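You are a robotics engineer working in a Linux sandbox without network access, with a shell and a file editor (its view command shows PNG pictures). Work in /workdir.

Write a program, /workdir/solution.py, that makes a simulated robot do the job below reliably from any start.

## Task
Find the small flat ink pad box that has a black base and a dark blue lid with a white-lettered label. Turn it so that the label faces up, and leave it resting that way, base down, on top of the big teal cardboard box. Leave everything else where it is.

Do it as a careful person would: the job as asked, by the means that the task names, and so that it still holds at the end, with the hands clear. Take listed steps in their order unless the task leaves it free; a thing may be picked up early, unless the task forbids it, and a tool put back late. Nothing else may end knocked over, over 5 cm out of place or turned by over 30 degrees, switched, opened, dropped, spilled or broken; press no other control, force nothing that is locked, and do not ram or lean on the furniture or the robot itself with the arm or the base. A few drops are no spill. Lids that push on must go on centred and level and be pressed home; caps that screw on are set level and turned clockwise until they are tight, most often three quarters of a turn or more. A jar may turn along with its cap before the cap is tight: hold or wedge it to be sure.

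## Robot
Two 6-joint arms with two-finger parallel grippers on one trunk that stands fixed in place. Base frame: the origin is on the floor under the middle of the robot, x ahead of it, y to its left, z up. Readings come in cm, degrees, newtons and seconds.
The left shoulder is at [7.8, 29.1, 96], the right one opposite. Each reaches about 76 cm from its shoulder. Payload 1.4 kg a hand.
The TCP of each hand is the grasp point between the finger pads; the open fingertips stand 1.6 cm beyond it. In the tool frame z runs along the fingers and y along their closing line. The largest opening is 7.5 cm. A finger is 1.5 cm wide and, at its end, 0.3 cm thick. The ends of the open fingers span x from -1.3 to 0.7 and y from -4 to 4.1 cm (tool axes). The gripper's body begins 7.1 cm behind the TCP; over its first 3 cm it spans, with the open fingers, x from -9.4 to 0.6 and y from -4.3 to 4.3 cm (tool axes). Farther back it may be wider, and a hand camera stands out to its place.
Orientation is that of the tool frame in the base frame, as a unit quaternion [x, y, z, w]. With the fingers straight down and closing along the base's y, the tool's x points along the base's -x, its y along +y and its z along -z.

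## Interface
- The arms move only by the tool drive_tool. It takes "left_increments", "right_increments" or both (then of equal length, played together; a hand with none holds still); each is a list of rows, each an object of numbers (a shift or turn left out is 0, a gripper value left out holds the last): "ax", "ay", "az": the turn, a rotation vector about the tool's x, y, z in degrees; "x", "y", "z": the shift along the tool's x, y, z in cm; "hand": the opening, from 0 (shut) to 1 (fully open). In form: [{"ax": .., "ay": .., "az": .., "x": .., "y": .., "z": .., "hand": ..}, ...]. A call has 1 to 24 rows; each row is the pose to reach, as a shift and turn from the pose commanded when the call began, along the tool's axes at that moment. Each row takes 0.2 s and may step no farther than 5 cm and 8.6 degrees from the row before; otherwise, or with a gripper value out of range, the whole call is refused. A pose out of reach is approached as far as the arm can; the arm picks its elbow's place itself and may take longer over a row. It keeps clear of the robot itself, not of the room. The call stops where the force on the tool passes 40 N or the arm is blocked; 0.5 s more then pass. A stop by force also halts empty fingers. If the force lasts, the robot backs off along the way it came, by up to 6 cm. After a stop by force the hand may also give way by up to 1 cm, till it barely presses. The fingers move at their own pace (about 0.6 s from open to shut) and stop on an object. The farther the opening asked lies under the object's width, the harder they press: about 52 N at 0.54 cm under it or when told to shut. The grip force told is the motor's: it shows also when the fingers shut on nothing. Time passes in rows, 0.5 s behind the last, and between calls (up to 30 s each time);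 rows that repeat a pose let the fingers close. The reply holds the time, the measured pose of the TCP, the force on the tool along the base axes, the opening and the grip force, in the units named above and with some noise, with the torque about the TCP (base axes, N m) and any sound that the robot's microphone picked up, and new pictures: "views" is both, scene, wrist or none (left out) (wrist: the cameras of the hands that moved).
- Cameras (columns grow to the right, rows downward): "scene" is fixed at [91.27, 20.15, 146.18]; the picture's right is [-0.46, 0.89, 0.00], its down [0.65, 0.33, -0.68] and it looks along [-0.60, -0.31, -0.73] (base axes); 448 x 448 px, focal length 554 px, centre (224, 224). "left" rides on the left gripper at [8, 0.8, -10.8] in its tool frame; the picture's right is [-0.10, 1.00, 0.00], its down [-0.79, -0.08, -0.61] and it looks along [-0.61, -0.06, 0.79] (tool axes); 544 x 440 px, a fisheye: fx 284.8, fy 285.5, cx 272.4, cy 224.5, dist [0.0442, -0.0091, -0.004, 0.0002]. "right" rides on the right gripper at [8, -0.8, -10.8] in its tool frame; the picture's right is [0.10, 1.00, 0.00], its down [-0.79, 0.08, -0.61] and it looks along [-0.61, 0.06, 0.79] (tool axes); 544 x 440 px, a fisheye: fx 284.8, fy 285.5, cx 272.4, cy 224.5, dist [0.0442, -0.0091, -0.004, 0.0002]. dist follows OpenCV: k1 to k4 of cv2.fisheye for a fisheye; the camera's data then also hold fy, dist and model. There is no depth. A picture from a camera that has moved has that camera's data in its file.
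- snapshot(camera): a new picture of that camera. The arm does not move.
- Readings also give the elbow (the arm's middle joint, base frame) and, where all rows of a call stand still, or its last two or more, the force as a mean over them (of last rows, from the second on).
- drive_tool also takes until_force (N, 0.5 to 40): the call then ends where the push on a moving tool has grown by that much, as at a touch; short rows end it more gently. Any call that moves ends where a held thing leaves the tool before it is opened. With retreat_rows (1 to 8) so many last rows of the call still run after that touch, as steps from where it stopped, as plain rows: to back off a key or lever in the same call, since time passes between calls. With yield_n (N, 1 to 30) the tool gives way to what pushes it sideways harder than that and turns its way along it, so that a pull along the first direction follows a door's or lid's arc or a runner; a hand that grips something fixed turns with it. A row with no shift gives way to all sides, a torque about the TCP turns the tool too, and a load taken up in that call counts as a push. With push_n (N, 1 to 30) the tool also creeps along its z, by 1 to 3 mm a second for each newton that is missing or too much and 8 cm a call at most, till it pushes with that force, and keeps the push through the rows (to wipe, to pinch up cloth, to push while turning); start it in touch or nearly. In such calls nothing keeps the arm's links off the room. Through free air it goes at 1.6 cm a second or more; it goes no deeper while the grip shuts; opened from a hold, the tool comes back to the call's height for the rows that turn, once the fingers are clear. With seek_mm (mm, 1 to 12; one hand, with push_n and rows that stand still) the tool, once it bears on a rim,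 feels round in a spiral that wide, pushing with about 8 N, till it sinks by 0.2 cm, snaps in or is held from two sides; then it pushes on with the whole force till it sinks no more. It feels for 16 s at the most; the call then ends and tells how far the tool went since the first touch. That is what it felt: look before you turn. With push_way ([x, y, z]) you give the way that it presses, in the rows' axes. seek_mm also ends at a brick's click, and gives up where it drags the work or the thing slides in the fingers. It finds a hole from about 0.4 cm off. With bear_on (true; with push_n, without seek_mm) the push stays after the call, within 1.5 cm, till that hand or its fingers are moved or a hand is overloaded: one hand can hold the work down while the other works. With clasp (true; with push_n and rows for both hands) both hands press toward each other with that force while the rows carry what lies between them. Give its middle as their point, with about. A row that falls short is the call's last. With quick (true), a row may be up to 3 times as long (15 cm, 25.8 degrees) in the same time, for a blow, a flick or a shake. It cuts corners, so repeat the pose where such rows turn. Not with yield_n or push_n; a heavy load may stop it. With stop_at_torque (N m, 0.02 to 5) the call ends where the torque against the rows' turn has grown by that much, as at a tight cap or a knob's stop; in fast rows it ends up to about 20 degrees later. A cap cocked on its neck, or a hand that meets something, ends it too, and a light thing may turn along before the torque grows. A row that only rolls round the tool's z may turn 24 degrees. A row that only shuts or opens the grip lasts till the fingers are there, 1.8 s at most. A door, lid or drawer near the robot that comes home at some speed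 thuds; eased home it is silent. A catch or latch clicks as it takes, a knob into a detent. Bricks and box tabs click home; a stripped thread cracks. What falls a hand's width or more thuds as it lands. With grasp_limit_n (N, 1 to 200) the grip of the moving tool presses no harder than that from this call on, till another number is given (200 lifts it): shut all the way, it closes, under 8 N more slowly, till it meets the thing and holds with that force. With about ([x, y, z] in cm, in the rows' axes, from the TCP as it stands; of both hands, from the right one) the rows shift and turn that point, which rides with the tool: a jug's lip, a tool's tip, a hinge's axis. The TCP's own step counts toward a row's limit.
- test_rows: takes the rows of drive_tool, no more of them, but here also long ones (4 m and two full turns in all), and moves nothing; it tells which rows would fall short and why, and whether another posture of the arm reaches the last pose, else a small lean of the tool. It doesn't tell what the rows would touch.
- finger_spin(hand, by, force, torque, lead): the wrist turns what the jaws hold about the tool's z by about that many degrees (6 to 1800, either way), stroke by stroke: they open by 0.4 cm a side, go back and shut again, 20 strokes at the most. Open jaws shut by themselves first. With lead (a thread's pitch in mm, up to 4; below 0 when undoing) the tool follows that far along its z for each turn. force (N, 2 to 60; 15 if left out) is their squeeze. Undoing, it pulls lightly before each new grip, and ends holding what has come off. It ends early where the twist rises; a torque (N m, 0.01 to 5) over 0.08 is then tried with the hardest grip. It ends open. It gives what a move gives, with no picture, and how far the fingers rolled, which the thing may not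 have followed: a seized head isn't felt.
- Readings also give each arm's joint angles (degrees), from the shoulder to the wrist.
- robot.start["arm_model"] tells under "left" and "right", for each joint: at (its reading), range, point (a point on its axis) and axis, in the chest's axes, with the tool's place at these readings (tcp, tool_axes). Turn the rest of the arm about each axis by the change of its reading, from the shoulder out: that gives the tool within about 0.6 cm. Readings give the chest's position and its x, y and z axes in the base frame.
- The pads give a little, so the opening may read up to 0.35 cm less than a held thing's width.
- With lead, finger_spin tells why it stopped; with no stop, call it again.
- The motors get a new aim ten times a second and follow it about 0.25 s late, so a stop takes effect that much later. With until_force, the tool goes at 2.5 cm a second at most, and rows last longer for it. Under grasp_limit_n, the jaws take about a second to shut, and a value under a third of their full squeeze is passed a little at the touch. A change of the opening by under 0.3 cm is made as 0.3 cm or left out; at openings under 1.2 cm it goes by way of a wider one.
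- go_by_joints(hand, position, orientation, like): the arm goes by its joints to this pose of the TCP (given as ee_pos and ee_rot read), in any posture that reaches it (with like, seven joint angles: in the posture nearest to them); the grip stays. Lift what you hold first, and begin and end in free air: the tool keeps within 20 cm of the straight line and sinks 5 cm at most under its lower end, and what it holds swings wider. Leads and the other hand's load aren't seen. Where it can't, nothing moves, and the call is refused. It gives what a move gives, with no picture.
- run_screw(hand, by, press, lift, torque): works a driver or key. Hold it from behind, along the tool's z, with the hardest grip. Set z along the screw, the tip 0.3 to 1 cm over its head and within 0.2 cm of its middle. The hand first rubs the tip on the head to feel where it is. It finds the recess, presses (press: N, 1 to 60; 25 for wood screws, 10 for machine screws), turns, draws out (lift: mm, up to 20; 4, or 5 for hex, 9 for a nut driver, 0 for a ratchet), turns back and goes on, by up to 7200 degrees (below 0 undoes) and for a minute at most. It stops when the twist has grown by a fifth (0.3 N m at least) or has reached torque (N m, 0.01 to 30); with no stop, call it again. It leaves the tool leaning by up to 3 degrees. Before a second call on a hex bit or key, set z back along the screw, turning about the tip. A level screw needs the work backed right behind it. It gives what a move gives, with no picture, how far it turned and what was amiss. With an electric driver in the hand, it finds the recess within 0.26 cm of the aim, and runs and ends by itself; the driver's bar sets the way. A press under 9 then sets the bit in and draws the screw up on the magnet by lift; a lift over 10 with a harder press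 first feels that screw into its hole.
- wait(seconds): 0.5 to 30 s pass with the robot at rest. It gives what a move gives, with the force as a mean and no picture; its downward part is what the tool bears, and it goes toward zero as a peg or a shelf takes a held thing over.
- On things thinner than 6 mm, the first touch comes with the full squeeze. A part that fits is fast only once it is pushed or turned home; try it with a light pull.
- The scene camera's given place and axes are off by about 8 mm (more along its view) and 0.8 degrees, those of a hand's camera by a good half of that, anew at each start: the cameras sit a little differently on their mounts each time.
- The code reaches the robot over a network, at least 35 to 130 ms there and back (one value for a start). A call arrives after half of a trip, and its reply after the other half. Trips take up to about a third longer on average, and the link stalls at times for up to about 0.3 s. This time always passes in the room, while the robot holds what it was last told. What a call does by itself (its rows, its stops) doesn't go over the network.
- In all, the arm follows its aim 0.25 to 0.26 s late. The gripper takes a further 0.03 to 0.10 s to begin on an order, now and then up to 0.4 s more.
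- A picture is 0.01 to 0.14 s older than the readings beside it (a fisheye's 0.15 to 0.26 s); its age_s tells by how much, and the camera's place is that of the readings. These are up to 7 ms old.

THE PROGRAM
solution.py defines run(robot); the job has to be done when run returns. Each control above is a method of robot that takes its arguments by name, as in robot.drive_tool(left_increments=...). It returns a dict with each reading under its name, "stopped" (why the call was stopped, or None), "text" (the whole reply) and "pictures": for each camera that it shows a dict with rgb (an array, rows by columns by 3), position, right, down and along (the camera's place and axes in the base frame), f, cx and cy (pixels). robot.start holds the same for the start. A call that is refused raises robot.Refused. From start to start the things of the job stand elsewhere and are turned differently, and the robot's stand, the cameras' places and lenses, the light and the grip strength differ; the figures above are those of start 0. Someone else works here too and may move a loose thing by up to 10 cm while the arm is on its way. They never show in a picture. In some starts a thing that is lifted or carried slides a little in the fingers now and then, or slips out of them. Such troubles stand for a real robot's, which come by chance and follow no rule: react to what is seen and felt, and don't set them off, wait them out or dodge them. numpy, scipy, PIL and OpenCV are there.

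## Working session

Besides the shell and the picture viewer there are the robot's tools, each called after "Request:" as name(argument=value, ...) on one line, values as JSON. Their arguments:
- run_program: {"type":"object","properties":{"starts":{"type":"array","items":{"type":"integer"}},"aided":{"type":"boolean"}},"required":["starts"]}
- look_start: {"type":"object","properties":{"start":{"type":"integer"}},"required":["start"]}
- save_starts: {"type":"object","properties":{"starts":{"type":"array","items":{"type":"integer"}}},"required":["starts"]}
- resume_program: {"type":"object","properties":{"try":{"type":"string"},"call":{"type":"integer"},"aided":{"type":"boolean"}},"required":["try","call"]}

Start 0 reads:
clock: 0.0
left_ee_pos: [29.46, 15.66, 97.01]
left_ee_rot: [0.0, 1.0, -0.004, 0.0]
left_force: [-0.5, 0.5, 0.8]
left_wrist_torque: [0.01, 0.01, 0.01]
left_width: 7.51
left_finger_force: 0.1
left_joint angles: [27.1, 8.9, 0.0, 97.3, 73.7, 89.6, 27.1]
left_elbow: [11.41, 27.21, 122.11]
right_ee_pos: [25.49, -9.53, 102.04]
right_ee_rot: [-0.001, 1.0, 0.004, -0.001]
right_force: [-0.2, 0.6, -0.4]
right_wrist_torque: [-0.01, 0.0, -0.04]
right_width: 7.51
right_finger_force: 0.2
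right_joint angles: [40.4, 9.8, 0.0, 84.8, 85.2, 89.6, 40.3]
right_elbow: [10.9, -25.79, 121.98]
chest position: [-0.01, -0.0, 95.99]
chest axes: [[1.0, -0.0002, 0.0], [0.0002, 1.0, 0.0], [0.0, 0.0, 1.0]]
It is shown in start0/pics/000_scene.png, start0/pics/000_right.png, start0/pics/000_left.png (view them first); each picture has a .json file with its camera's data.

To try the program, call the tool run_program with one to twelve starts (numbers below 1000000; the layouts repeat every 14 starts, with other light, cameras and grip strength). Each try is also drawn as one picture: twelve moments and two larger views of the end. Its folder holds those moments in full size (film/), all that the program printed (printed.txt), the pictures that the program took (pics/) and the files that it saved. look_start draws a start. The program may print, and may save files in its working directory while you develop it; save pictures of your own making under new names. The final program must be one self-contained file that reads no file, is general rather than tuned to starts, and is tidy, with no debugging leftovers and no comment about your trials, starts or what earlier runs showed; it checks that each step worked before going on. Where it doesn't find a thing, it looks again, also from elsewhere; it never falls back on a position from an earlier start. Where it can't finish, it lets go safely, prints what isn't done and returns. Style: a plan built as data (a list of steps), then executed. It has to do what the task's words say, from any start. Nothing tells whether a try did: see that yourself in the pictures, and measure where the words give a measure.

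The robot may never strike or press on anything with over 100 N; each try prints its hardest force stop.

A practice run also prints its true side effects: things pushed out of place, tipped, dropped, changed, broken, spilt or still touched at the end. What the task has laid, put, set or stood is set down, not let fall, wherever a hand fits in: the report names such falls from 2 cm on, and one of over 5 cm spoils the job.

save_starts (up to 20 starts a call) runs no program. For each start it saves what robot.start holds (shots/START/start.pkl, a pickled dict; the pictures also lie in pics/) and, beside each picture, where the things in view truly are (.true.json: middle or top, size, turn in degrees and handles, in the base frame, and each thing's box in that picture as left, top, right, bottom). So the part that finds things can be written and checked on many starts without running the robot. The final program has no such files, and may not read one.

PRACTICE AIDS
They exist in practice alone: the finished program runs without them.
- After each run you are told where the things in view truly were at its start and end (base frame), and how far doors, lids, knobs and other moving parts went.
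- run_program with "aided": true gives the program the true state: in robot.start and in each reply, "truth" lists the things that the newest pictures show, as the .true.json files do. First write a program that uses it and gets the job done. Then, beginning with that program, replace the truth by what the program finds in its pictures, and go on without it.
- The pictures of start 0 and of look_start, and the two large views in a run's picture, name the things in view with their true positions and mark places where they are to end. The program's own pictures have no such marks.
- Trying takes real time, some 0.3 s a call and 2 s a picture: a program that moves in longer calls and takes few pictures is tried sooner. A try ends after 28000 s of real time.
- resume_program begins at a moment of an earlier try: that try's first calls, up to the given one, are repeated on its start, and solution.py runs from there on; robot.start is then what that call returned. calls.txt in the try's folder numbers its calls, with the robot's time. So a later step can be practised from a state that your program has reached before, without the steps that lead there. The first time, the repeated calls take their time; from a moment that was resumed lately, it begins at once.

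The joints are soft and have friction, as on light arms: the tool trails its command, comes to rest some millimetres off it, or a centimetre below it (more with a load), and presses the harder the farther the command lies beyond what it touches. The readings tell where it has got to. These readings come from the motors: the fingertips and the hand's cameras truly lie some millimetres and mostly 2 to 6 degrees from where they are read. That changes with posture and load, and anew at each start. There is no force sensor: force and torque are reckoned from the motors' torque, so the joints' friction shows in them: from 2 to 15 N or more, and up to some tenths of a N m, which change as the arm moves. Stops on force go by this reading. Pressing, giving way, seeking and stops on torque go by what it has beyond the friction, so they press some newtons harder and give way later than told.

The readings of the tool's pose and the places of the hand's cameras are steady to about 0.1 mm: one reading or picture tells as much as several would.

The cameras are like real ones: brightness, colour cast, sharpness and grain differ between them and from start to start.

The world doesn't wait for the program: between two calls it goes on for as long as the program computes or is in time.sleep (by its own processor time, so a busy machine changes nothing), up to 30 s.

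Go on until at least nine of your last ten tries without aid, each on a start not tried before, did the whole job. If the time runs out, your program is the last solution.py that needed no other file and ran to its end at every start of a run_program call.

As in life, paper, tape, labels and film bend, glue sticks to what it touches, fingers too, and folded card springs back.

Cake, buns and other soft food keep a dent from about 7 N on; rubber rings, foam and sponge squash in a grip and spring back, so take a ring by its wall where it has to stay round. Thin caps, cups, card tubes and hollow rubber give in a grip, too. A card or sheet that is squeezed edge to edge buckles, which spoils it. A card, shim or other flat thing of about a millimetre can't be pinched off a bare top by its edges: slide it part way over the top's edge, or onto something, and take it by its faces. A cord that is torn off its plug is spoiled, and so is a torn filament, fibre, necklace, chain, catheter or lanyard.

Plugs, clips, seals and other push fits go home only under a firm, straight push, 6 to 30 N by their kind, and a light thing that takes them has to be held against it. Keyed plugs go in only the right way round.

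```bash
cd /workdir; ls -laR . | head -50; for f in start0/pics/*.json; do echo $f; cat $f; echo; done; nproc; free -g; python3 -V; pip list 2>/dev/null
```

```text
.:
total 16
drwxr-xr-x  4 agent agent 4096 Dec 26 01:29 .
drwxr-xr-x 22 root  root  4096 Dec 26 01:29 ..
drwxr-xr-x  2 agent agent 4096 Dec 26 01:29 pics
drwxr-xr-x  3 agent agent 4096 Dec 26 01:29 start0

./pics:
total 8
drwxr-xr-x 2 agent agent 4096 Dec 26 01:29 .
drwxr-xr-x 4 agent agent 4096 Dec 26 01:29 ..

./start0:
total 12
drwxr-xr-x 3 agent agent 4096 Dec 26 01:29 .
drwxr-xr-x 4 agent agent 4096 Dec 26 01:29 ..
drwxr-xr-x 2 agent agent 4096 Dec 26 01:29 pics

./start0/pics:
total 1024
drwxr-xr-x 2 agent agent   4096 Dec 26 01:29 .
drwxr-xr-x 3 agent agent   4096 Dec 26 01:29 ..
-rw-r--r-- 1 agent agent    273 Jan  1  1970 000_left.json
-rw-r--r-- 1 agent agent 321636 Jan  1  1970 000_left.png
-rw-r--r-- 1 agent agent    269 Jan  1  1970 000_right.json
-rw-r--r-- 1 agent agent 382987 Jan  1  1970 000_right.png
-rw-r--r-- 1 agent agent    196 Jan  1  1970 000_scene.json
-rw-r--r-- 1 agent agent 316624 Jan  1  1970 000_scene.png
start0/pics/000_left.json
{"position": [21.36, 16.46, 107.71], "right": [0.0963, 0.9953, -0.0074], "down": [0.788, -0.0716, 0.6115], "along": [0.6082, -0.0646, -0.7911], "f": 284.8, "cx": 272.4, "cy": 224.5, "fy": 285.5, "dist": [0.0442, -0.0091, -0.004, 0.0002], "model": "fisheye", "age_s": 0.253}
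start0/pics/000_right.json
{"position": [17.53, -10.48, 112.8], "right": [-0.0998, 0.995, 0.0078], "down": [0.7889, 0.0743, 0.61], "along": [0.6064, 0.0671, -0.7924], "f": 284.8, "cx": 272.4, "cy": 224.5, "fy": 285.5, "dist": [0.0442, -0.0091, -0.004, 0.0002], "model": "fisheye", "age_s": 0.222}
start0/pics/000_scene.json
{"position": [91.27, 20.15, 146.18], "right": [-0.4557, 0.8901, 0.0], "down": [0.6532, 0.3344, -0.6793], "along": [-0.6047, -0.3096, -0.7338], "f": 554.1, "cx": 224.0, "cy": 224.0, "age_s": 0.055}
2
               total        used        free      shared  buff/cache   available
Mem:               3           0           3           0           0           3
Swap:              0           0           0
Python 3.13.15
```

View /workdir/start0/pics/000_scene.png

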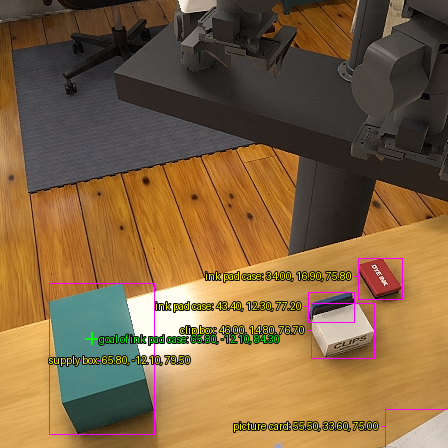

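View /workdir/start0/pics/000_right.png

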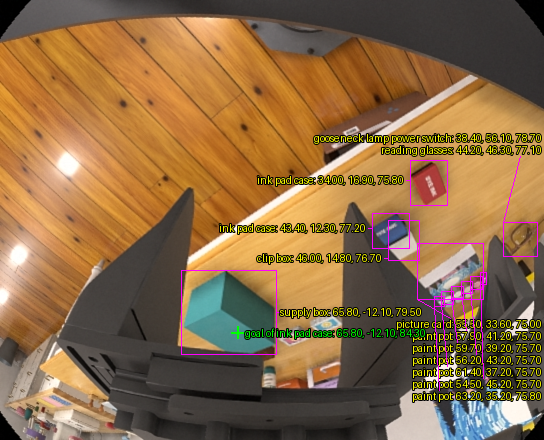

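View /workdir/start0/pics/000_left.png

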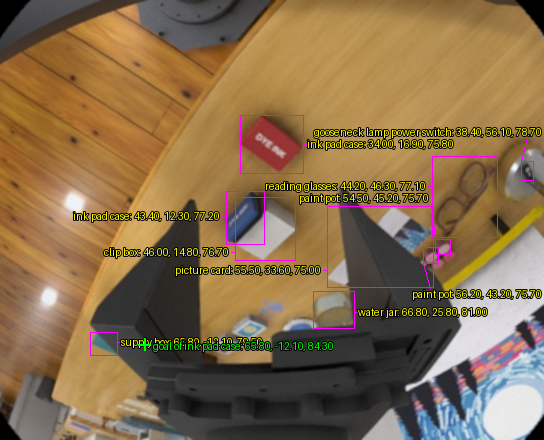

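Request:
save_starts(starts=[0,1,2,3,4,5,6,7,8,9,10,11,12,13,14,15,16,17,18,19])

```text
shots/0: start.pkl, pics/000_scene.true.json, pics/000_right.true.json, pics/000_left.true.json
shots/1: start.pkl, pics/000_scene.true.json, pics/000_right.true.json, pics/000_left.true.json
shots/2: start.pkl, pics/000_scene.true.json, pics/000_right.true.json, pics/000_left.true.json
shots/3: start.pkl, pics/000_scene.true.json, pics/000_right.true.json, pics/000_left.true.json
shots/4: start.pkl, pics/000_scene.true.json, pics/000_right.true.json, pics/000_left.true.json
shots/5: start.pkl, pics/000_scene.true.json, pics/000_right.true.json, pics/000_left.true.json
shots/6: start.pkl, pics/000_scene.true.json, pics/000_right.true.json, pics/000_left.true.json
shots/7: start.pkl, pics/000_scene.true.json, pics/000_right.true.json, pics/000_left.true.json
shots/8: start.pkl, pics/000_scene.true.json, pics/000_right.true.json, pics/000_left.true.json
shots/9: start.pkl, pics/000_scene.true.json, pics/000_right.true.json, pics/000_left.true.json
shots/10: start.pkl, pics/000_scene.true.json, pics/000_right.true.json, pics/000_left.true.json
shots/11: start.pkl, pics/000_scene.true.json, pics/000_right.true.json, pics/000_left.true.json
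shots/12: start.pkl, pics/000_scene.true.json, pics/000_right.true.json, pics/000_left.true.json
shots/13: start.pkl, pics/000_scene.true.json, pics/000_right.true.json, pics/000_left.true.json
shots/14: start.pkl, pics/000_scene.true.json, pics/000_right.true.json, pics/000_left.true.json
shots/15: start.pkl, pics/000_scene.true.json, pics/000_right.true.json, pics/000_left.true.json
shots/16: start.pkl, pics/000_scene.true.json, pics/000_right.true.json, pics/000_left.true.json
shots/17: start.pkl, pics/000_scene.true.json, pics/000_right.true.json, pics/000_left.true.json
shots/18: start.pkl, pics/000_scene.true.json, pics/000_right.true.json, pics/000_left.true.json
shots/19: start.pkl, pics/000_scene.true.json, pics/000_right.true.json, pics/000_left.true.json
```

```bash
cd /workdir; ls shots/0 shots/0/pics; cat shots/0/pics/000_scene.true.json; echo; python3 -c "
import pickle,numpy as np
s=pickle.load(open('shots/0/start.pkl','rb'))
for k,v in s.items():
    if k=='pictures':
        for c,p in v.items(): print(c,{a:(b.shape if hasattr(b,'shape') else b) for a,b in p.items()})
    else: print(k,':',v)
"; python3 -c "
import cv2,scipy,numpy,PIL; print(cv2.__version__,scipy.__version__,numpy.__version__,PIL.__version__)
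try:
    import matplotlib; print('mpl')
except Exception as e: print(e)"
```

```text
shots/0:
pics
start.pkl

shots/0/pics:
000_left.json
000_left.png
000_left.true.json
000_right.json
000_right.png
000_right.true.json
000_scene.json
000_scene.png
000_scene.true.json
{"time_s": 0.0, "things": [{"name": "ink pad case", "centre": [43.4, 12.3, 77.2], "size": [6.2, 4.4, 1.7], "yaw": 135.0, "tilt": 83, "foot_top_z": [74.9, 79.5], "box": [308, 292, 354, 322]}, {"name": "supply box", "centre": [65.8, -12.1, 79.5], "size": [15.0, 10.0, 9.0], "yaw": 45.0, "tilt": 0, "foot_top_z": [75.0, 84.0], "box": [49, 283, 154, 434]}, {"name": "ink pad case", "centre": [34.0, 16.9, 75.8], "size": [6.2, 4.4, 1.7], "yaw": 45.0, "tilt": 0, "foot_top_z": [75.0, 76.7], "box": [358, 258, 402, 299]}, {"name": "clip box", "centre": [46.0, 14.8, 76.7], "size": [7.0, 5.0, 3.5], "yaw": 135.0, "tilt": 0, "foot_top_z": [75.0, 78.5], "box": [311, 303, 374, 358]}, {"name": "picture card", "centre": [55.5, 33.6, 75.0], "size": [17.0, 10.5, 0.1], "yaw": -35.0, "tilt": 0, "foot_top_z": [75.0, 75.1], "box": [385, 409, 448, 448]}, {"name": "reading glasses", "centre": [44.2, 46.3, 77.1], "size": [13.8, 5.0, 4.1], "yaw": -25.0, "tilt": 0, "foot_top_z": [75.0, 79.1]}, {"name": "water jar", "centre": [66.8, 25.8, 81.0], "size": [7.8, 7.8, 12.0], "yaw": 45.0, "tilt": 0, "foot_top_z": [75.0, 87.0]}, {"name": "paint pot", "centre": [57.9, 41.2, 75.7], "size": [2.2, 2.2, 1.5], "yaw": 45.0, "tilt": 0, "foot_top_z": [75.0, 76.5]}, {"name": "paint pot", "centre": [59.7, 39.2, 75.7], "size": [2.2, 2.2, 1.5], "yaw": 45.0, "tilt": 0, "foot_top_z": [75.0, 76.5]}, {"name": "paint pot", "centre": [56.2, 43.2, 75.7], "size": [2.2, 2.2, 1.5], "yaw": 45.0, "tilt": 0, "foot_top_z": [75.0, 76.5]}, {"name": "paint pot", "centre": [61.4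, 37.2, 75.7], "size": [2.2, 2.2, 1.5], "yaw": 45.0, "tilt": 0, "foot_top_z": [75.0, 76.5]}, {"name": "paint pot", "centre": [54.5, 45.2, 75.7], "size": [2.2, 2.2, 1.5], "yaw": 45.0, "tilt": 0, "foot_top_z": [75.0, 76.5]}, {"name": "paint pot", "centre": [63.2, 35.2, 75.8], "size": [2.2, 2.2, 1.5], "yaw": 45.0, "tilt": 3, "foot_top_z": [75.0, 76.6]}, {"name": "gooseneck lamp power switch", "centre": [38.4, 56.1, 78.7], "handles": [[38.4, 56.0, 79.1]], "moves": "turns", "axis": [-0.71, 0.71, 0.0], "pivot": [38.4, 56.1, 78.7], "now": -7.0, "shut_open": [-7.0, 7.0]}]}
stopped : None
text : clock: 0.0
left_ee_pos: [29.46, 15.66, 97.01]
left_ee_rot: [0.0, 1.0, -0.004, 0.0]
left_force: [-0.5, 0.5, 0.8]
left_wrist_torque: [0.01, 0.01, 0.01]
left_width: 7.51
left_finger_force: 0.1
left_joint angles: [27.1, 8.9, 0.0, 97.3, 73.7, 89.6, 27.1]
left_elbow: [11.41, 27.21, 122.11]
right_ee_pos: [25.49, -9.53, 102.04]
right_ee_rot: [-0.001, 1.0, 0.004, -0.001]
right_force: [-0.2, 0.6, -0.4]
right_wrist_torque: [-0.01, 0.0, -0.04]
right_width: 7.51
right_finger_force: 0.2
right_joint angles: [40.4, 9.8, 0.0, 84.8, 85.2, 89.6, 40.3]
right_elbow: [10.9, -25.79, 121.98]
chest position: [-0.01, -0.0, 95.99]
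chest axes: [[1.0, -0.0002, 0.0], [0.0002, 1.0, 0.0], [0.0, 0.0, 1.0]]
clock : 0.0
left_ee_pos : [29.46, 15.66, 97.01]
left_ee_rot : [0.0, 1.0, -0.004, 0.0]
left_force : [-0.5, 0.5, 0.8]
left_wrist_torque : [0.01, 0.01, 0.01]
left_width : 7.51
left_finger_force : 0.1
left_joint angles : [27.1, 8.9, 0.0, 97.3, 73.7, 89.6, 27.1]
left_elbow : [11.41, 27.21, 122.11]
right_ee_pos : [25.49, -9.53, 102.04]
right_ee_rot : [-0.001, 1.0, 0.004, -0.001]
right_force : [-0.2, 0.6, -0.4]
right_wrist_torque : [-0.01, 0.0, -0.04]
right_width : 7.51
right_finger_force : 0.2
right_joint angles : [40.4, 9.8, 0.0, 84.8, 85.2, 89.6, 40.3]
right_elbow : [10.9, -25.79, 121.98]
chest position : [-0.01, -0.0, 95.99]
chest axes : [[1.0, -0.0002, 0.0], [0.0002, 1.0, 0.0], [0.0, 0.0, 1.0]]
scene {'position': (3,), 'right': (3,), 'down': (3,), 'along': (3,), 'f': 554.1, 'cx': 224.0, 'cy': 224.0, 'age_s': 0.055, 'rgb': (448, 448, 3)}
right {'position': (3,), 'right': (3,), 'down': (3,), 'along': (3,), 'f': 284.8, 'cx': 272.4, 'cy': 224.5, 'fy': 285.5, 'dist': (4,), 'model': 'fisheye', 'age_s': 0.222, 'rgb': (440, 544, 3)}
left {'position': (3,), 'right': (3,), 'down': (3,), 'along': (3,), 'f': 284.8, 'cx': 272.4, 'cy': 224.5, 'fy': 285.5, 'dist': (4,), 'model': 'fisheye', 'age_s': 0.253, 'rgb': (440, 544, 3)}
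arm_model : {'left': {'at': [27.06, 8.87, 0.0, 97.25, 73.69, 89.63, 27.06], 'range': [[-148.0, 173.0], [-88.0, 118.0], [0.0, 0.0], [2.0, 175.0], [-88.0, 88.0], [2.0, 178.0], [-118.0, 118.0]], 'point': [[6.0, 30.0, -4.09], [7.78, 29.09, 0.0], [7.78, 29.09, 0.0], [11.4, 27.24, 26.08], [33.85, 15.77, 25.05], [37.39, 13.97, 17.66], [33.87, 15.74, 14.12]], 'axis': [[0.0, 0.0, -1.0], [0.4549, 0.8906, 0.0], [0.0, 0.0, 0.0], [0.4549, 0.8906, 0.0], [0.4549, 0.8906, 0.0], [0.8906, -0.4549, 0.0033], [0.0, 0.0072, 1.0]], 'slides': [False, False, False, False, False, False, False], 'tcp': [29.47, 15.64, 1.02], 'tool_axes': [[-1.0, -0.0001, 0.0], [-0.0001, 1.0, -0.0072], [0.0, -0.0072, -1.0]]}, 'right': {'at': [40.41, 9.75, 0.0, 84.82, 85.23, 89.6, 40.34], 'range': [[-148.0, 173.0], [-88.0, 118.0], [0.0, 0.0], [2.0, 175.0], [-88.0, 88.0], [2.0, 178.0], [-118.0, 118.0]], 'point': [[6.0, -30.0, -4.09], [7.52, -28.7, 0.0], [7.52, -28.7, 0.0], [10.93, -25.8, 26.02], [29.88, -9.66, 30.04], [32.91, -7.08, 22.66], [29.9, -9.62, 19.11]], 'axis': [[0.0, 0.0, 1.0], [-0.6483, 0.7614, 0.0], [0.0, 0.0, 0.0], [-0.6483, 0.7614, 0.0], [-0.6483, 0.7614, 0.0], [-0.7614, -0.6483, -0.0034], [-0.002, 0.0075, -1.0]], 'slides': [False, False, False, False, False, False, False], 'tcp': [25.47, -9.53, 6.02], 'tool_axes': [[-1.0, -0.0013, 0.0019], [-0.0013, 1.0, 0.0075], [-0.002, 0.0075, -1.0]]}}
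4.12.0 1.16.1 2.3.5 12.3.0
No module named 'matplotlib'
```

```bash
cd /workdir; python3 -c "
import json
for s in range(20):
    seen={}
    for c in ['scene','left','right']:
        t=json.load(open(f'shots/{s}/pics/000_{c}.true.json'))
        if s==0 and c=='scene': print(type(t))
        things=t if isinstance(t,list) else t.get('things',t)
        for x in things:
            k=json.dumps({a:b for a,b in x.items() if a not in('box',)})
            seen.setdefault(k,[]).append(c)
    print('==',s)
    for k,v in seen.items():
        if 'ink' in k or 'supply' in k or 'clip' in k: print('  ',k,v)
"
```

```text
<class 'dict'>
== 0
   {"name": "ink pad case", "centre": [43.4, 12.3, 77.2], "size": [6.2, 4.4, 1.7], "yaw": 135.0, "tilt": 83, "foot_top_z": [74.9, 79.5]} ['scene', 'left', 'right']
   {"name": "supply box", "centre": [65.8, -12.1, 79.5], "size": [15.0, 10.0, 9.0], "yaw": 45.0, "tilt": 0, "foot_top_z": [75.0, 84.0]} ['scene', 'left', 'right']
   {"name": "ink pad case", "centre": [34.0, 16.9, 75.8], "size": [6.2, 4.4, 1.7], "yaw": 45.0, "tilt": 0, "foot_top_z": [75.0, 76.7]} ['scene', 'left', 'right']
   {"name": "clip box", "centre": [46.0, 14.8, 76.7], "size": [7.0, 5.0, 3.5], "yaw": 135.0, "tilt": 0, "foot_top_z": [75.0, 78.5]} ['scene', 'left', 'right']
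== 1
   {"name": "ink pad case", "centre": [64.4, 13.0, 77.2], "size": [6.2, 4.4, 1.7], "yaw": 90.0, "tilt": 83, "foot_top_z": [74.9, 79.5]} ['scene', 'left', 'right']
   {"name": "supply box", "centre": [58.9, -11.8, 79.5], "size": [15.0, 10.0, 9.0], "yaw": -31.0, "tilt": 0, "foot_top_z": [75.0, 84.0]} ['scene', 'left', 'right']
   {"name": "ink pad case", "centre": [61.0, 28.0, 75.8], "size": [6.2, 4.4, 1.7], "yaw": 0.0, "tilt": 0, "foot_top_z": [75.0, 76.7]} ['scene', 'left', 'right']
   {"name": "clip box", "centre": [68.0, 13.0, 76.7], "size": [7.0, 5.0, 3.5], "yaw": 90.0, "tilt": 0, "foot_top_z": [75.0, 78.5]} ['scene', 'left', 'right']
== 2
   {"name": "ink pad case", "centre": [65.4, 9.6, 77.2], "size": [6.2, 4.4, 1.7], "yaw": 45.0, "tilt": 83, "foot_top_z": [74.9, 79.5]} ['scene', 'left', 'right']
   {"name": "supply box", "centre": [47.4, -7.7, 79.5], "size": [15.0, 10.0, 9.0], "yaw": -107.0, "tilt": 0, "foot_top_z": [75.0, 84.0]} ['scene', 'left', 'right']
   {"name": "clip box", "centre": [67.9, 7.1, 76.7], "size": [7.0, 5.0, 3.5], "yaw": 45.0, "tilt": 0, "foot_top_z": [75.0, 78.5]} ['scene', 'left', 'right']
   {"name": "ink pad case", "centre": [67.8, 16.9, 75.8], "size": [6.2, 4.4, 1.7], "yaw": -45.0, "tilt": 0, "foot_top_z": [75.0, 76.7]} ['scene', 'left', 'right']
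== 3
   {"name": "ink pad case", "centre": [61.8, -1.0, 77.2], "size": [6.2, 4.4, 1.7], "yaw": 45.0, "tilt": 83, "foot_top_z": [74.9, 79.5]} ['scene', 'left', 'right']
   {"name": "supply box", "centre": [51.2, -7.6, 79.5], "size": [15.0, 10.0, 9.0], "yaw": 158.0, "tilt": 0, "foot_top_z": [75.0, 84.0]} ['scene', 'left', 'right']
   {"name": "clip box", "centre": [64.3, -3.5, 76.7], "size": [7.0, 5.0, 3.5], "yaw": 45.0, "tilt": 0, "foot_top_z": [75.0, 78.5]} ['scene', 'left', 'right']
== 4
   {"name": "ink pad case", "centre": [65.4, 9.6, 77.2], "size": [6.2, 4.4, 1.7], "yaw": 45.0, "tilt": 83, "foot_top_z": [74.9, 79.5]} ['scene', 'left', 'right']
   {"name": "supply box", "centre": [57.6, -3.9, 79.5], "size": [15.0, 10.0, 9.0], "yaw": 53.0, "tilt": 0, "foot_top_z": [75.0, 84.0]} ['scene', 'left', 'right']
== 5
   {"name": "ink pad case", "centre": [65.4, 2.5, 77.2], "size": [6.2, 4.4, 1.7], "yaw": 45.0, "tilt": 83, "foot_top_z": [74.9, 79.5]} ['scene', 'left', 'right']
   {"name": "supply box", "centre": [52.5, -18.2, 79.5], "size": [15.0, 10.0, 9.0], "yaw": 62.0, "tilt": 0, "foot_top_z": [75.0, 84.0]} ['scene', 'left', 'right']
== 6
   {"name": "ink pad case", "centre": [65.4, 9.6, 77.2], "size": [6.2, 4.4, 1.7], "yaw": 45.0, "tilt": 83, "foot_top_z": [74.9, 79.5]} ['scene', 'left', 'right']
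   {"name": "supply box", "centre": [44.3, -1.3, 79.5], "size": [15.0, 10.0, 9.0], "yaw": 110.0, "tilt": 0, "foot_top_z": [75.0, 84.0]} ['scene', 'left', 'right']
   {"name": "ink pad case", "centre": [68.0, 17.1, 75.8], "size": [6.2, 4.4, 1.7], "yaw": -45.0, "tilt": 0, "foot_top_z": [75.0, 76.7]} ['scene', 'left', 'right']
   {"name": "clip box", "centre": [67.9, 7.1, 76.7], "size": [7.0, 5.0, 3.5], "yaw": 45.0, "tilt": 0, "foot_top_z": [75.0, 78.5]} ['scene', 'left', 'right']
== 7
   {"name": "ink pad case", "centre": [58.3, 9.6, 77.2], "size": [6.2, 4.4, 1.7], "yaw": 45.0, "tilt": 83, "foot_top_z": [74.9, 79.5]} ['scene', 'left', 'right']
   {"name": "supply box", "centre": [44.7, -6.9, 79.5], "size": [15.0, 10.0, 9.0], "yaw": -4.0, "tilt": 0, "foot_top_z": [75.0, 84.0]} ['scene', 'left', 'right']
   {"name": "clip box", "centre": [60.8, 7.1, 76.7], "size": [7.0, 5.0, 3.5], "yaw": 45.0, "tilt": 0, "foot_top_z": [75.0, 78.5]} ['scene', 'left', 'right']
== 8
   {"name": "ink pad case", "centre": [58.3, 2.5, 77.2], "size": [6.2, 4.4, 1.7], "yaw": 45.0, "tilt": 83, "foot_top_z": [74.9, 79.5]} ['scene', 'left', 'right']
   {"name": "supply box", "centre": [46.5, -8.7, 79.5], "size": [15.0, 10.0, 9.0], "yaw": 156.0, "tilt": 0, "foot_top_z": [75.0, 84.0]} ['scene', 'left', 'right']
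   {"name": "clip box", "centre": [60.8, 0.0, 76.7], "size": [7.0, 5.0, 3.5], "yaw": 45.0, "tilt": 0, "foot_top_z": [75.0, 78.5]} ['scene', 'left', 'right']
== 9
   {"name": "ink pad case", "centre": [58.3, 9.6, 77.2], "size": [6.2, 4.4, 1.7], "yaw": 45.0, "tilt": 83, "foot_top_z": [74.9, 79.5]} ['scene', 'left', 'right']
   {"name": "supply box", "centre": [46.5, -5.9, 79.5], "size": [15.0, 10.0, 9.0], "yaw": 6.0, "tilt": 0, "foot_top_z": [75.0, 84.0]} ['scene', 'left', 'right']
   {"name": "clip box", "centre": [60.8, 7.1, 76.7], "size": [7.0, 5.0, 3.5], "yaw": 45.0, "tilt": 0, "foot_top_z": [75.0, 78.5]} ['scene', 'left', 'right']
== 10
   {"name": "ink pad case", "centre": [61.8, 6.1, 77.2], "size": [6.2, 4.4, 1.7], "yaw": 45.0, "tilt": 83, "foot_top_z": [74.9, 79.5]} ['scene', 'left', 'right']
   {"name": "supply box", "centre": [50.5, -1.8, 79.5], "size": [15.0, 10.0, 9.0], "yaw": -86.0, "tilt": 0, "foot_top_z": [75.0, 84.0]} ['scene', 'left', 'right']
   {"name": "clip box", "centre": [64.3, 3.6, 76.7], "size": [7.0, 5.0, 3.5], "yaw": 45.0, "tilt": 0, "foot_top_z": [75.0, 78.5]} ['scene', 'left', 'right']
== 11
   {"name": "ink pad case", "centre": [65.4, 9.6, 77.2], "size": [6.2, 4.4, 1.7], "yaw": 45.0, "tilt": 83, "foot_top_z": [74.9, 79.5]} ['scene', 'left', 'right']
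   {"name": "supply box", "centre": [46.8, -6.1, 79.5], "size": [15.0, 10.0, 9.0], "yaw": -6.0, "tilt": 0, "foot_top_z": [75.0, 84.0]} ['scene', 'left', 'right']
   {"name": "clip box", "centre": [67.9, 7.1, 76.7], "size": [7.0, 5.0, 3.5], "yaw": 45.0, "tilt": 0, "foot_top_z": [75.0, 78.5]} ['scene', 'left', 'right']
== 12
   {"name": "ink pad case", "centre": [65.4, 2.5, 77.2], "size": [6.2, 4.4, 1.7], "yaw": 45.0, "tilt": 83, "foot_top_z": [74.9, 79.5]} ['scene', 'left', 'right']
   {"name": "supply box", "centre": [49.6, -15.0, 79.5], "size": [15.0, 10.0, 9.0], "yaw": 143.0, "tilt": 0, "foot_top_z": [75.0, 84.0]} ['scene', 'left', 'right']
== 13
   {"name": "ink pad case", "centre": [61.8, 6.1, 77.2], "size": [6.2, 4.4, 1.7], "yaw": 45.0, "tilt": 83, "foot_top_z": [74.9, 79.5]} ['scene', 'left', 'right']
   {"name": "supply box", "centre": [44.7, -0.7, 79.5], "size": [15.0, 10.0, 9.0], "yaw": -119.0, "tilt": 0, "foot_top_z": [75.0, 84.0]} ['scene', 'left', 'right']
   {"name": "clip box", "centre": [64.3, 3.5, 76.7], "size": [7.0, 5.0, 3.5], "yaw": 45.0, "tilt": 0, "foot_top_z": [75.0, 78.5]} ['scene', 'left', 'right']
== 14
   {"name": "ink pad case", "centre": [43.4, 12.3, 77.2], "size": [6.2, 4.4, 1.7], "yaw": 135.0, "tilt": 83, "foot_top_z": [74.9, 79.5]} ['scene', 'left', 'right']
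   {"name": "supply box", "centre": [65.8, -12.1, 79.5], "size": [15.0, 10.0, 9.0], "yaw": 45.0, "tilt": 0, "foot_top_z": [75.0, 84.0]} ['scene', 'left', 'right']
   {"name": "ink pad case", "centre": [34.0, 16.9, 75.8], "size": [6.2, 4.4, 1.7], "yaw": 45.0, "tilt": 0, "foot_top_z": [75.0, 76.7]} ['scene', 'left', 'right']
   {"name": "clip box", "centre": [46.0, 14.9, 76.7], "size": [7.0, 5.0, 3.5], "yaw": 135.0, "tilt": 0, "foot_top_z": [75.0, 78.5]} ['scene', 'left', 'right']
== 15
   {"name": "ink pad case", "centre": [64.4, 13.0, 77.2], "size": [6.2, 4.4, 1.7], "yaw": 90.0, "tilt": 83, "foot_top_z": [74.9, 79.5]} ['scene', 'left', 'right']
   {"name": "supply box", "centre": [58.9, -11.8, 79.5], "size": [15.0, 10.0, 9.0], "yaw": -31.0, "tilt": 0, "foot_top_z": [75.0, 84.0]} ['scene', 'left', 'right']
   {"name": "ink pad case", "centre": [61.0, 28.0, 75.8], "size": [6.2, 4.4, 1.7], "yaw": 0.0, "tilt": 0, "foot_top_z": [75.0, 76.7]} ['scene', 'left', 'right']
   {"name": "clip box", "centre": [68.0, 13.0, 76.7], "size": [7.0, 5.0, 3.5], "yaw": 90.0, "tilt": 0, "foot_top_z": [75.0, 78.5]} ['scene', 'left', 'right']
== 16
   {"name": "ink pad case", "centre": [65.4, 9.6, 77.2], "size": [6.2, 4.4, 1.7], "yaw": 45.0, "tilt": 83, "foot_top_z": [74.9, 79.5]} ['scene', 'left', 'right']
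   {"name": "supply box", "centre": [47.4, -7.7, 79.5], "size": [15.0, 10.0, 9.0], "yaw": -107.0, "tilt": 0, "foot_top_z": [75.0, 84.0]} ['scene', 'left', 'right']
== 17
   {"name": "ink pad case", "centre": [61.8, -1.0, 77.2], "size": [6.2, 4.4, 1.7], "yaw": 45.0, "tilt": 83, "foot_top_z": [74.9, 79.5]} ['scene', 'left', 'right']
   {"name": "supply box", "centre": [51.2, -7.6, 79.5], "size": [15.0, 10.0, 9.0], "yaw": 158.0, "tilt": 0, "foot_top_z": [75.0, 84.0]} ['scene', 'left', 'right']
   {"name": "clip box", "centre": [64.3, -3.5, 76.7], "size": [7.0, 5.0, 3.5], "yaw": 45.0, "tilt": 0, "foot_top_z": [75.0, 78.5]} ['scene', 'left', 'right']
== 18
   {"name": "ink pad case", "centre": [65.4, 9.6, 77.2], "size": [6.2, 4.4, 1.7], "yaw": 45.0, "tilt": 83, "foot_top_z": [74.9, 79.5]} ['scene', 'left', 'right']
   {"name": "supply box", "centre": [57.6, -3.9, 79.5], "size": [15.0, 10.0, 9.0], "yaw": 53.0, "tilt": 0, "foot_top_z": [75.0, 84.0]} ['scene', 'left', 'right']
   {"name": "clip box", "centre": [67.9, 7.1, 76.7], "size": [7.0, 5.0, 3.5], "yaw": 45.0, "tilt": 0, "foot_top_z": [75.0, 78.5]} ['scene', 'left', 'right']
== 19
   {"name": "ink pad case", "centre": [65.4, 2.5, 77.2], "size": [6.2, 4.4, 1.7], "yaw": 45.0, "tilt": 83, "foot_top_z": [74.9, 79.5]} ['scene', 'left', 'right']
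   {"name": "supply box", "centre": [52.5, -18.2, 79.5], "size": [15.0, 10.0, 9.0], "yaw": 62.0, "tilt": 0, "foot_top_z": [75.0, 84.0]} ['scene', 'left', 'right']
```

```bash
cd /workdir; mkdir -p dev; cat > dev/sheet.py <<'E'
import sys,pickle,numpy as np,cv2
from PIL import Image
def sheet(ims,cols,out):
    h=max(i.shape[0] for i in ims); w=max(i.shape[1] for i in ims)
    rows=(len(ims)+cols-1)//cols
    S=np.zeros((rows*h,cols*w,3),np.uint8)
    for k,i in enumerate(ims):
        S[k//cols*h:k//cols*h+i.shape[0],k%cols*w:k%cols*w+i.shape[1]]=i
    Image.fromarray(S).save(out)
if __name__=='__main__':
    cam=sys.argv[1]; starts=[int(a) for a in sys.argv[3:]]
    ims=[]
    for s in starts:
        d=pickle.load(open(f'shots/{s}/start.pkl','rb'))
        im=d['pictures'][cam]['rgb'].copy()
        cv2.putText(im,str(s),(5,25),0,0.9,(255,255,0),2)
        ims.append(im)
    sheet(ims,4 if cam=='scene' else 3,sys.argv[2])
E
python3 dev/sheet.py scene dev/a.png 0 1 2 3 4 5 6 7; python3 dev/sheet.py scene dev/b.png 8 9 10 11 12 13 14 15
python3 -c "
import pickle
for s in range(20):
    d=pickle.load(open(f'shots/{s}/start.pkl','rb'))
    p=d['pictures']['scene']
    print(s,d['left_ee_pos'],d['right_ee_pos'],d['chest position'],p['position'],p['along'],p['f'],d['pictures']['left']['f'])
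"
```

```text
0 [29.46, 15.66, 97.01] [25.49, -9.53, 102.04] [-0.01, -0.0, 95.99] [ 91.27  20.15 146.18] [-0.6047 -0.3096 -0.7338] 554.1 284.8
1 [30.76, 12.67, 97.02] [31.67, -10.04, 97.03] [0.01, 0.01, 96.01] [ 67.28 -43.82 150.15] [-0.2376  0.5843 -0.776 ] 592.3 284.8
2 [31.45, 11.64, 97.03] [31.72, -10.04, 96.99] [-0.01, 0.01, 96.0] [128.58  12.16 161.6 ] [-0.7271 -0.089  -0.6807] 615.4 284.8
3 [30.69, 12.34, 96.99] [30.56, -13.05, 101.36] [0.01, 0.0, 95.99] [121.84  44.22 146.41] [-0.7331 -0.4244 -0.5315] 615.4 284.8
4 [25.39, 46.91, 100.92] [31.0, -12.41, 97.0] [-0.0, 0.0, 96.01] [ 99.71  40.15 136.55] [-0.7323 -0.2769 -0.6222] 413.2 284.8
5 [28.2, 43.29, 96.69] [32.12, -22.82, 97.0] [-0.01, 0.01, 95.99] [ 11.16  50.9  159.65] [ 0.3133 -0.4949 -0.8105] 438.8 284.8
6 [29.75, 15.27, 96.98] [26.44, -7.2, 100.75] [0.0, 0.01, 96.0] [ 87.19  15.4  152.49] [-0.5512 -0.1765 -0.8155] 484.7 284.8
7 [34.8, 18.8, 96.97] [30.35, -13.79, 99.12] [-0.02, 0.0, 96.0] [ 70.72 -40.11 143.23] [-0.4068  0.5699 -0.7139] 537.8 284.8
8 [25.56, 9.24, 99.91] [29.59, -14.96, 96.94] [-0.0, 0.01, 96.0] [ 95.75   7.67 135.87] [-0.7523 -0.1245 -0.647 ] 556.0 284.8
9 [25.66, 46.69, 101.19] [30.65, -12.96, 96.99] [0.01, 0.02, 95.99] [101.34  24.81 135.58] [-0.7948 -0.0898 -0.6002] 461.2 284.8
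10 [31.29, 11.23, 99.21] [31.41, -11.59, 97.03] [-0.0, -0.0, 96.0] [ 97.06  -3.88 139.39] [-0.7245  0.0446 -0.6878] 568.0 284.8
11 [30.08, 14.12, 98.99] [25.0, -10.62, 102.65] [-0.01, 0.01, 95.99] [ 94.47  24.97 142.73] [-0.6363 -0.2744 -0.721 ] 533.2 284.8
12 [27.93, 43.88, 96.77] [29.69, -15.34, 97.01] [0.0, 0.0, 96.02] [ 67.19  67.   141.03] [-0.3704 -0.7301 -0.5743] 417.9 284.8
13 [29.64, 15.28, 97.0] [31.49, -10.77, 97.05] [-0.01, 0.02, 95.98] [102.92  12.6  129.95] [-0.8157 -0.1135 -0.5673] 556.4 284.8
14 [31.18, 11.71, 97.07] [31.42, -11.06, 97.01] [0.01, 0.01, 95.99] [107.35 -16.68 131.39] [-0.8207  0.182  -0.5416] 615.4 284.8
15 [29.8, 14.83, 96.99] [30.31, -13.67, 100.83] [-0.0, -0.0, 96.0] [ 87.78 -58.19 177.03] [-0.3592  0.5318 -0.767 ] 615.4 284.8
16 [30.37, 14.27, 102.18] [31.42, -10.34, 96.98] [0.01, -0.0, 96.01] [ 99.76  31.31 132.55] [-0.7195 -0.3639 -0.5915] 538.2 284.8
17 [32.04, 9.28, 96.88] [33.45, -20.78, 97.02] [-0.01, -0.01, 96.01] [ 97.42   2.33 138.56] [-0.7238 -0.0945 -0.6835] 560.2 284.8
18 [30.78, 12.78, 97.04] [26.11, -8.12, 100.02] [0.01, 0.01, 96.0] [ 96.38  27.71 138.78] [-0.6509 -0.3271 -0.6851] 560.5 284.8
19 [28.29, 43.33, 98.95] [28.99, -16.49, 99.07] [0.01, -0.0, 95.97] [106.89  20.65 138.88] [-0.7495 -0.1299 -0.6492] 405.3 284.8
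```

View /workdir/dev/a.png

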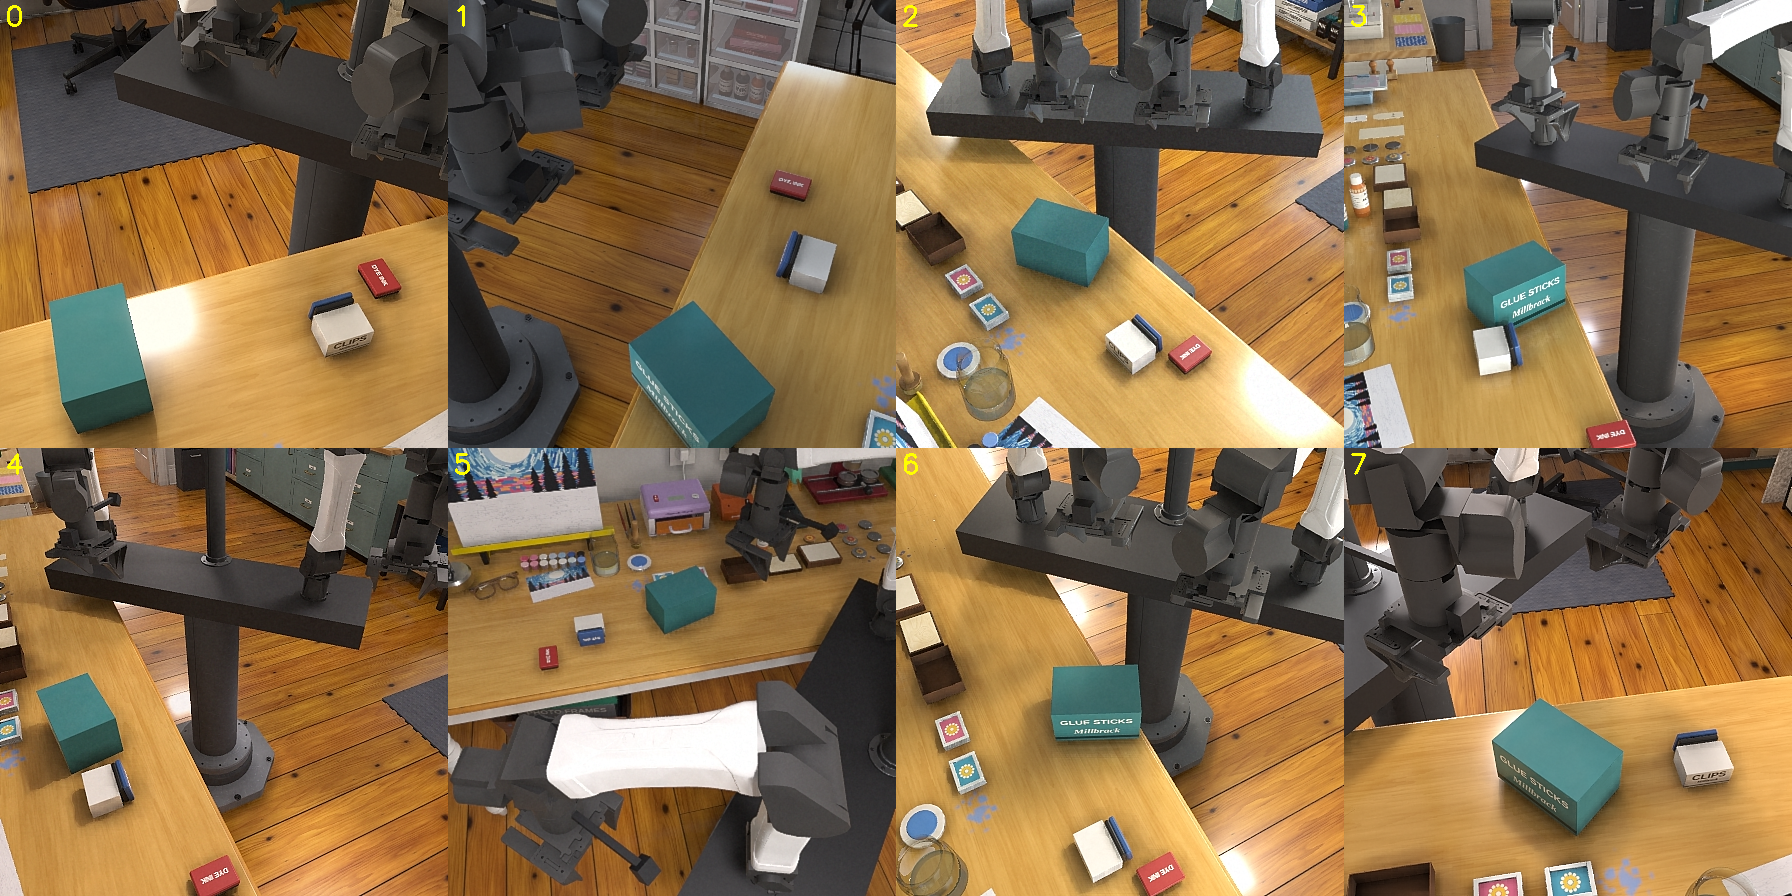

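View /workdir/dev/b.png

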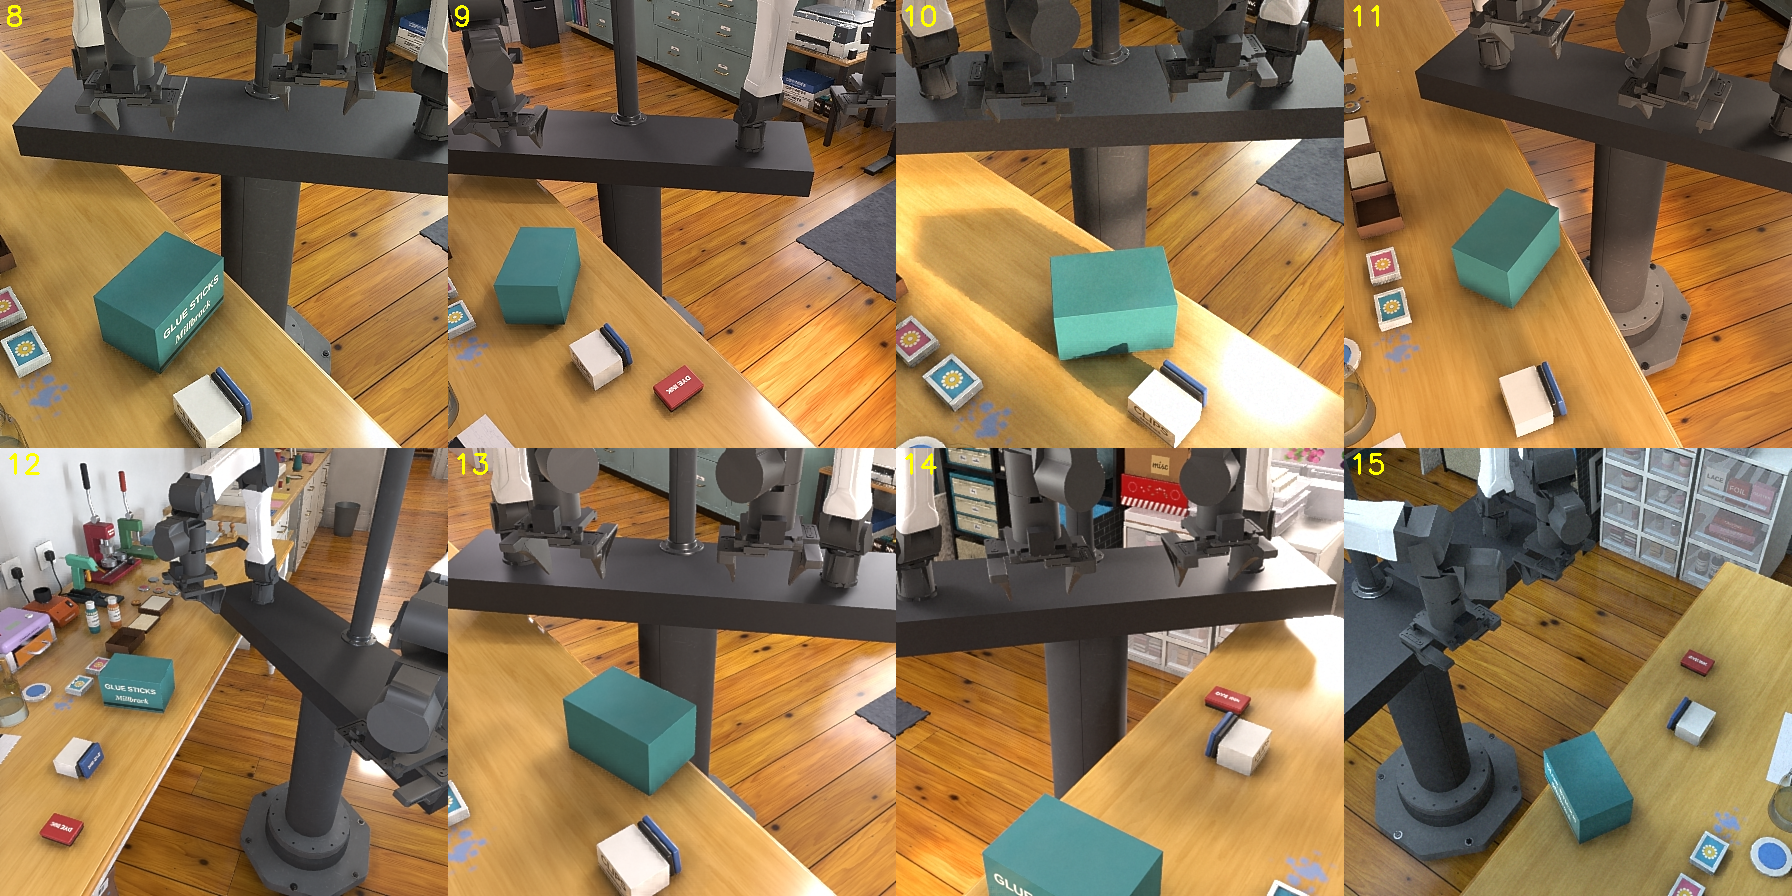

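```bash
cd /workdir; python3 dev/sheet.py left dev/a.png 0 1 2 3 4 5 ; python3 dev/sheet.py right dev/b.png 0 1 2 3 4 5
cat > dev/crop.py <<'E'
import pickle,json,numpy as np,cv2,sys
sys.path.insert(0,'dev')
from sheet import sheet
ims=[]
for s in range(20):
    d=pickle.load(open(f'shots/{s}/start.pkl','rb'))
    t=json.load(open(f'shots/{s}/pics/000_scene.true.json'))['things']
    b=[x for x in t if x['name']=='ink pad case' and x['tilt']>50][0]['box']
    cx,cy=(b[0]+b[2])//2,(b[1]+b[3])//2
    im=cv2.copyMakeBorder(d['pictures']['scene']['rgb'],50,50,50,50,0)
    c=im[cy:cy+100,cx:cx+100]
    c=cv2.resize(c,(360,360),interpolation=cv2.INTER_CUBIC)
    cv2.putText(c,str(s),(5,25),0,0.9,(255,255,0),2)
    ims.append(c)
sheet(ims,5,'dev/c.png')
E
python3 dev/crop.py
```

```text
(no output)
```

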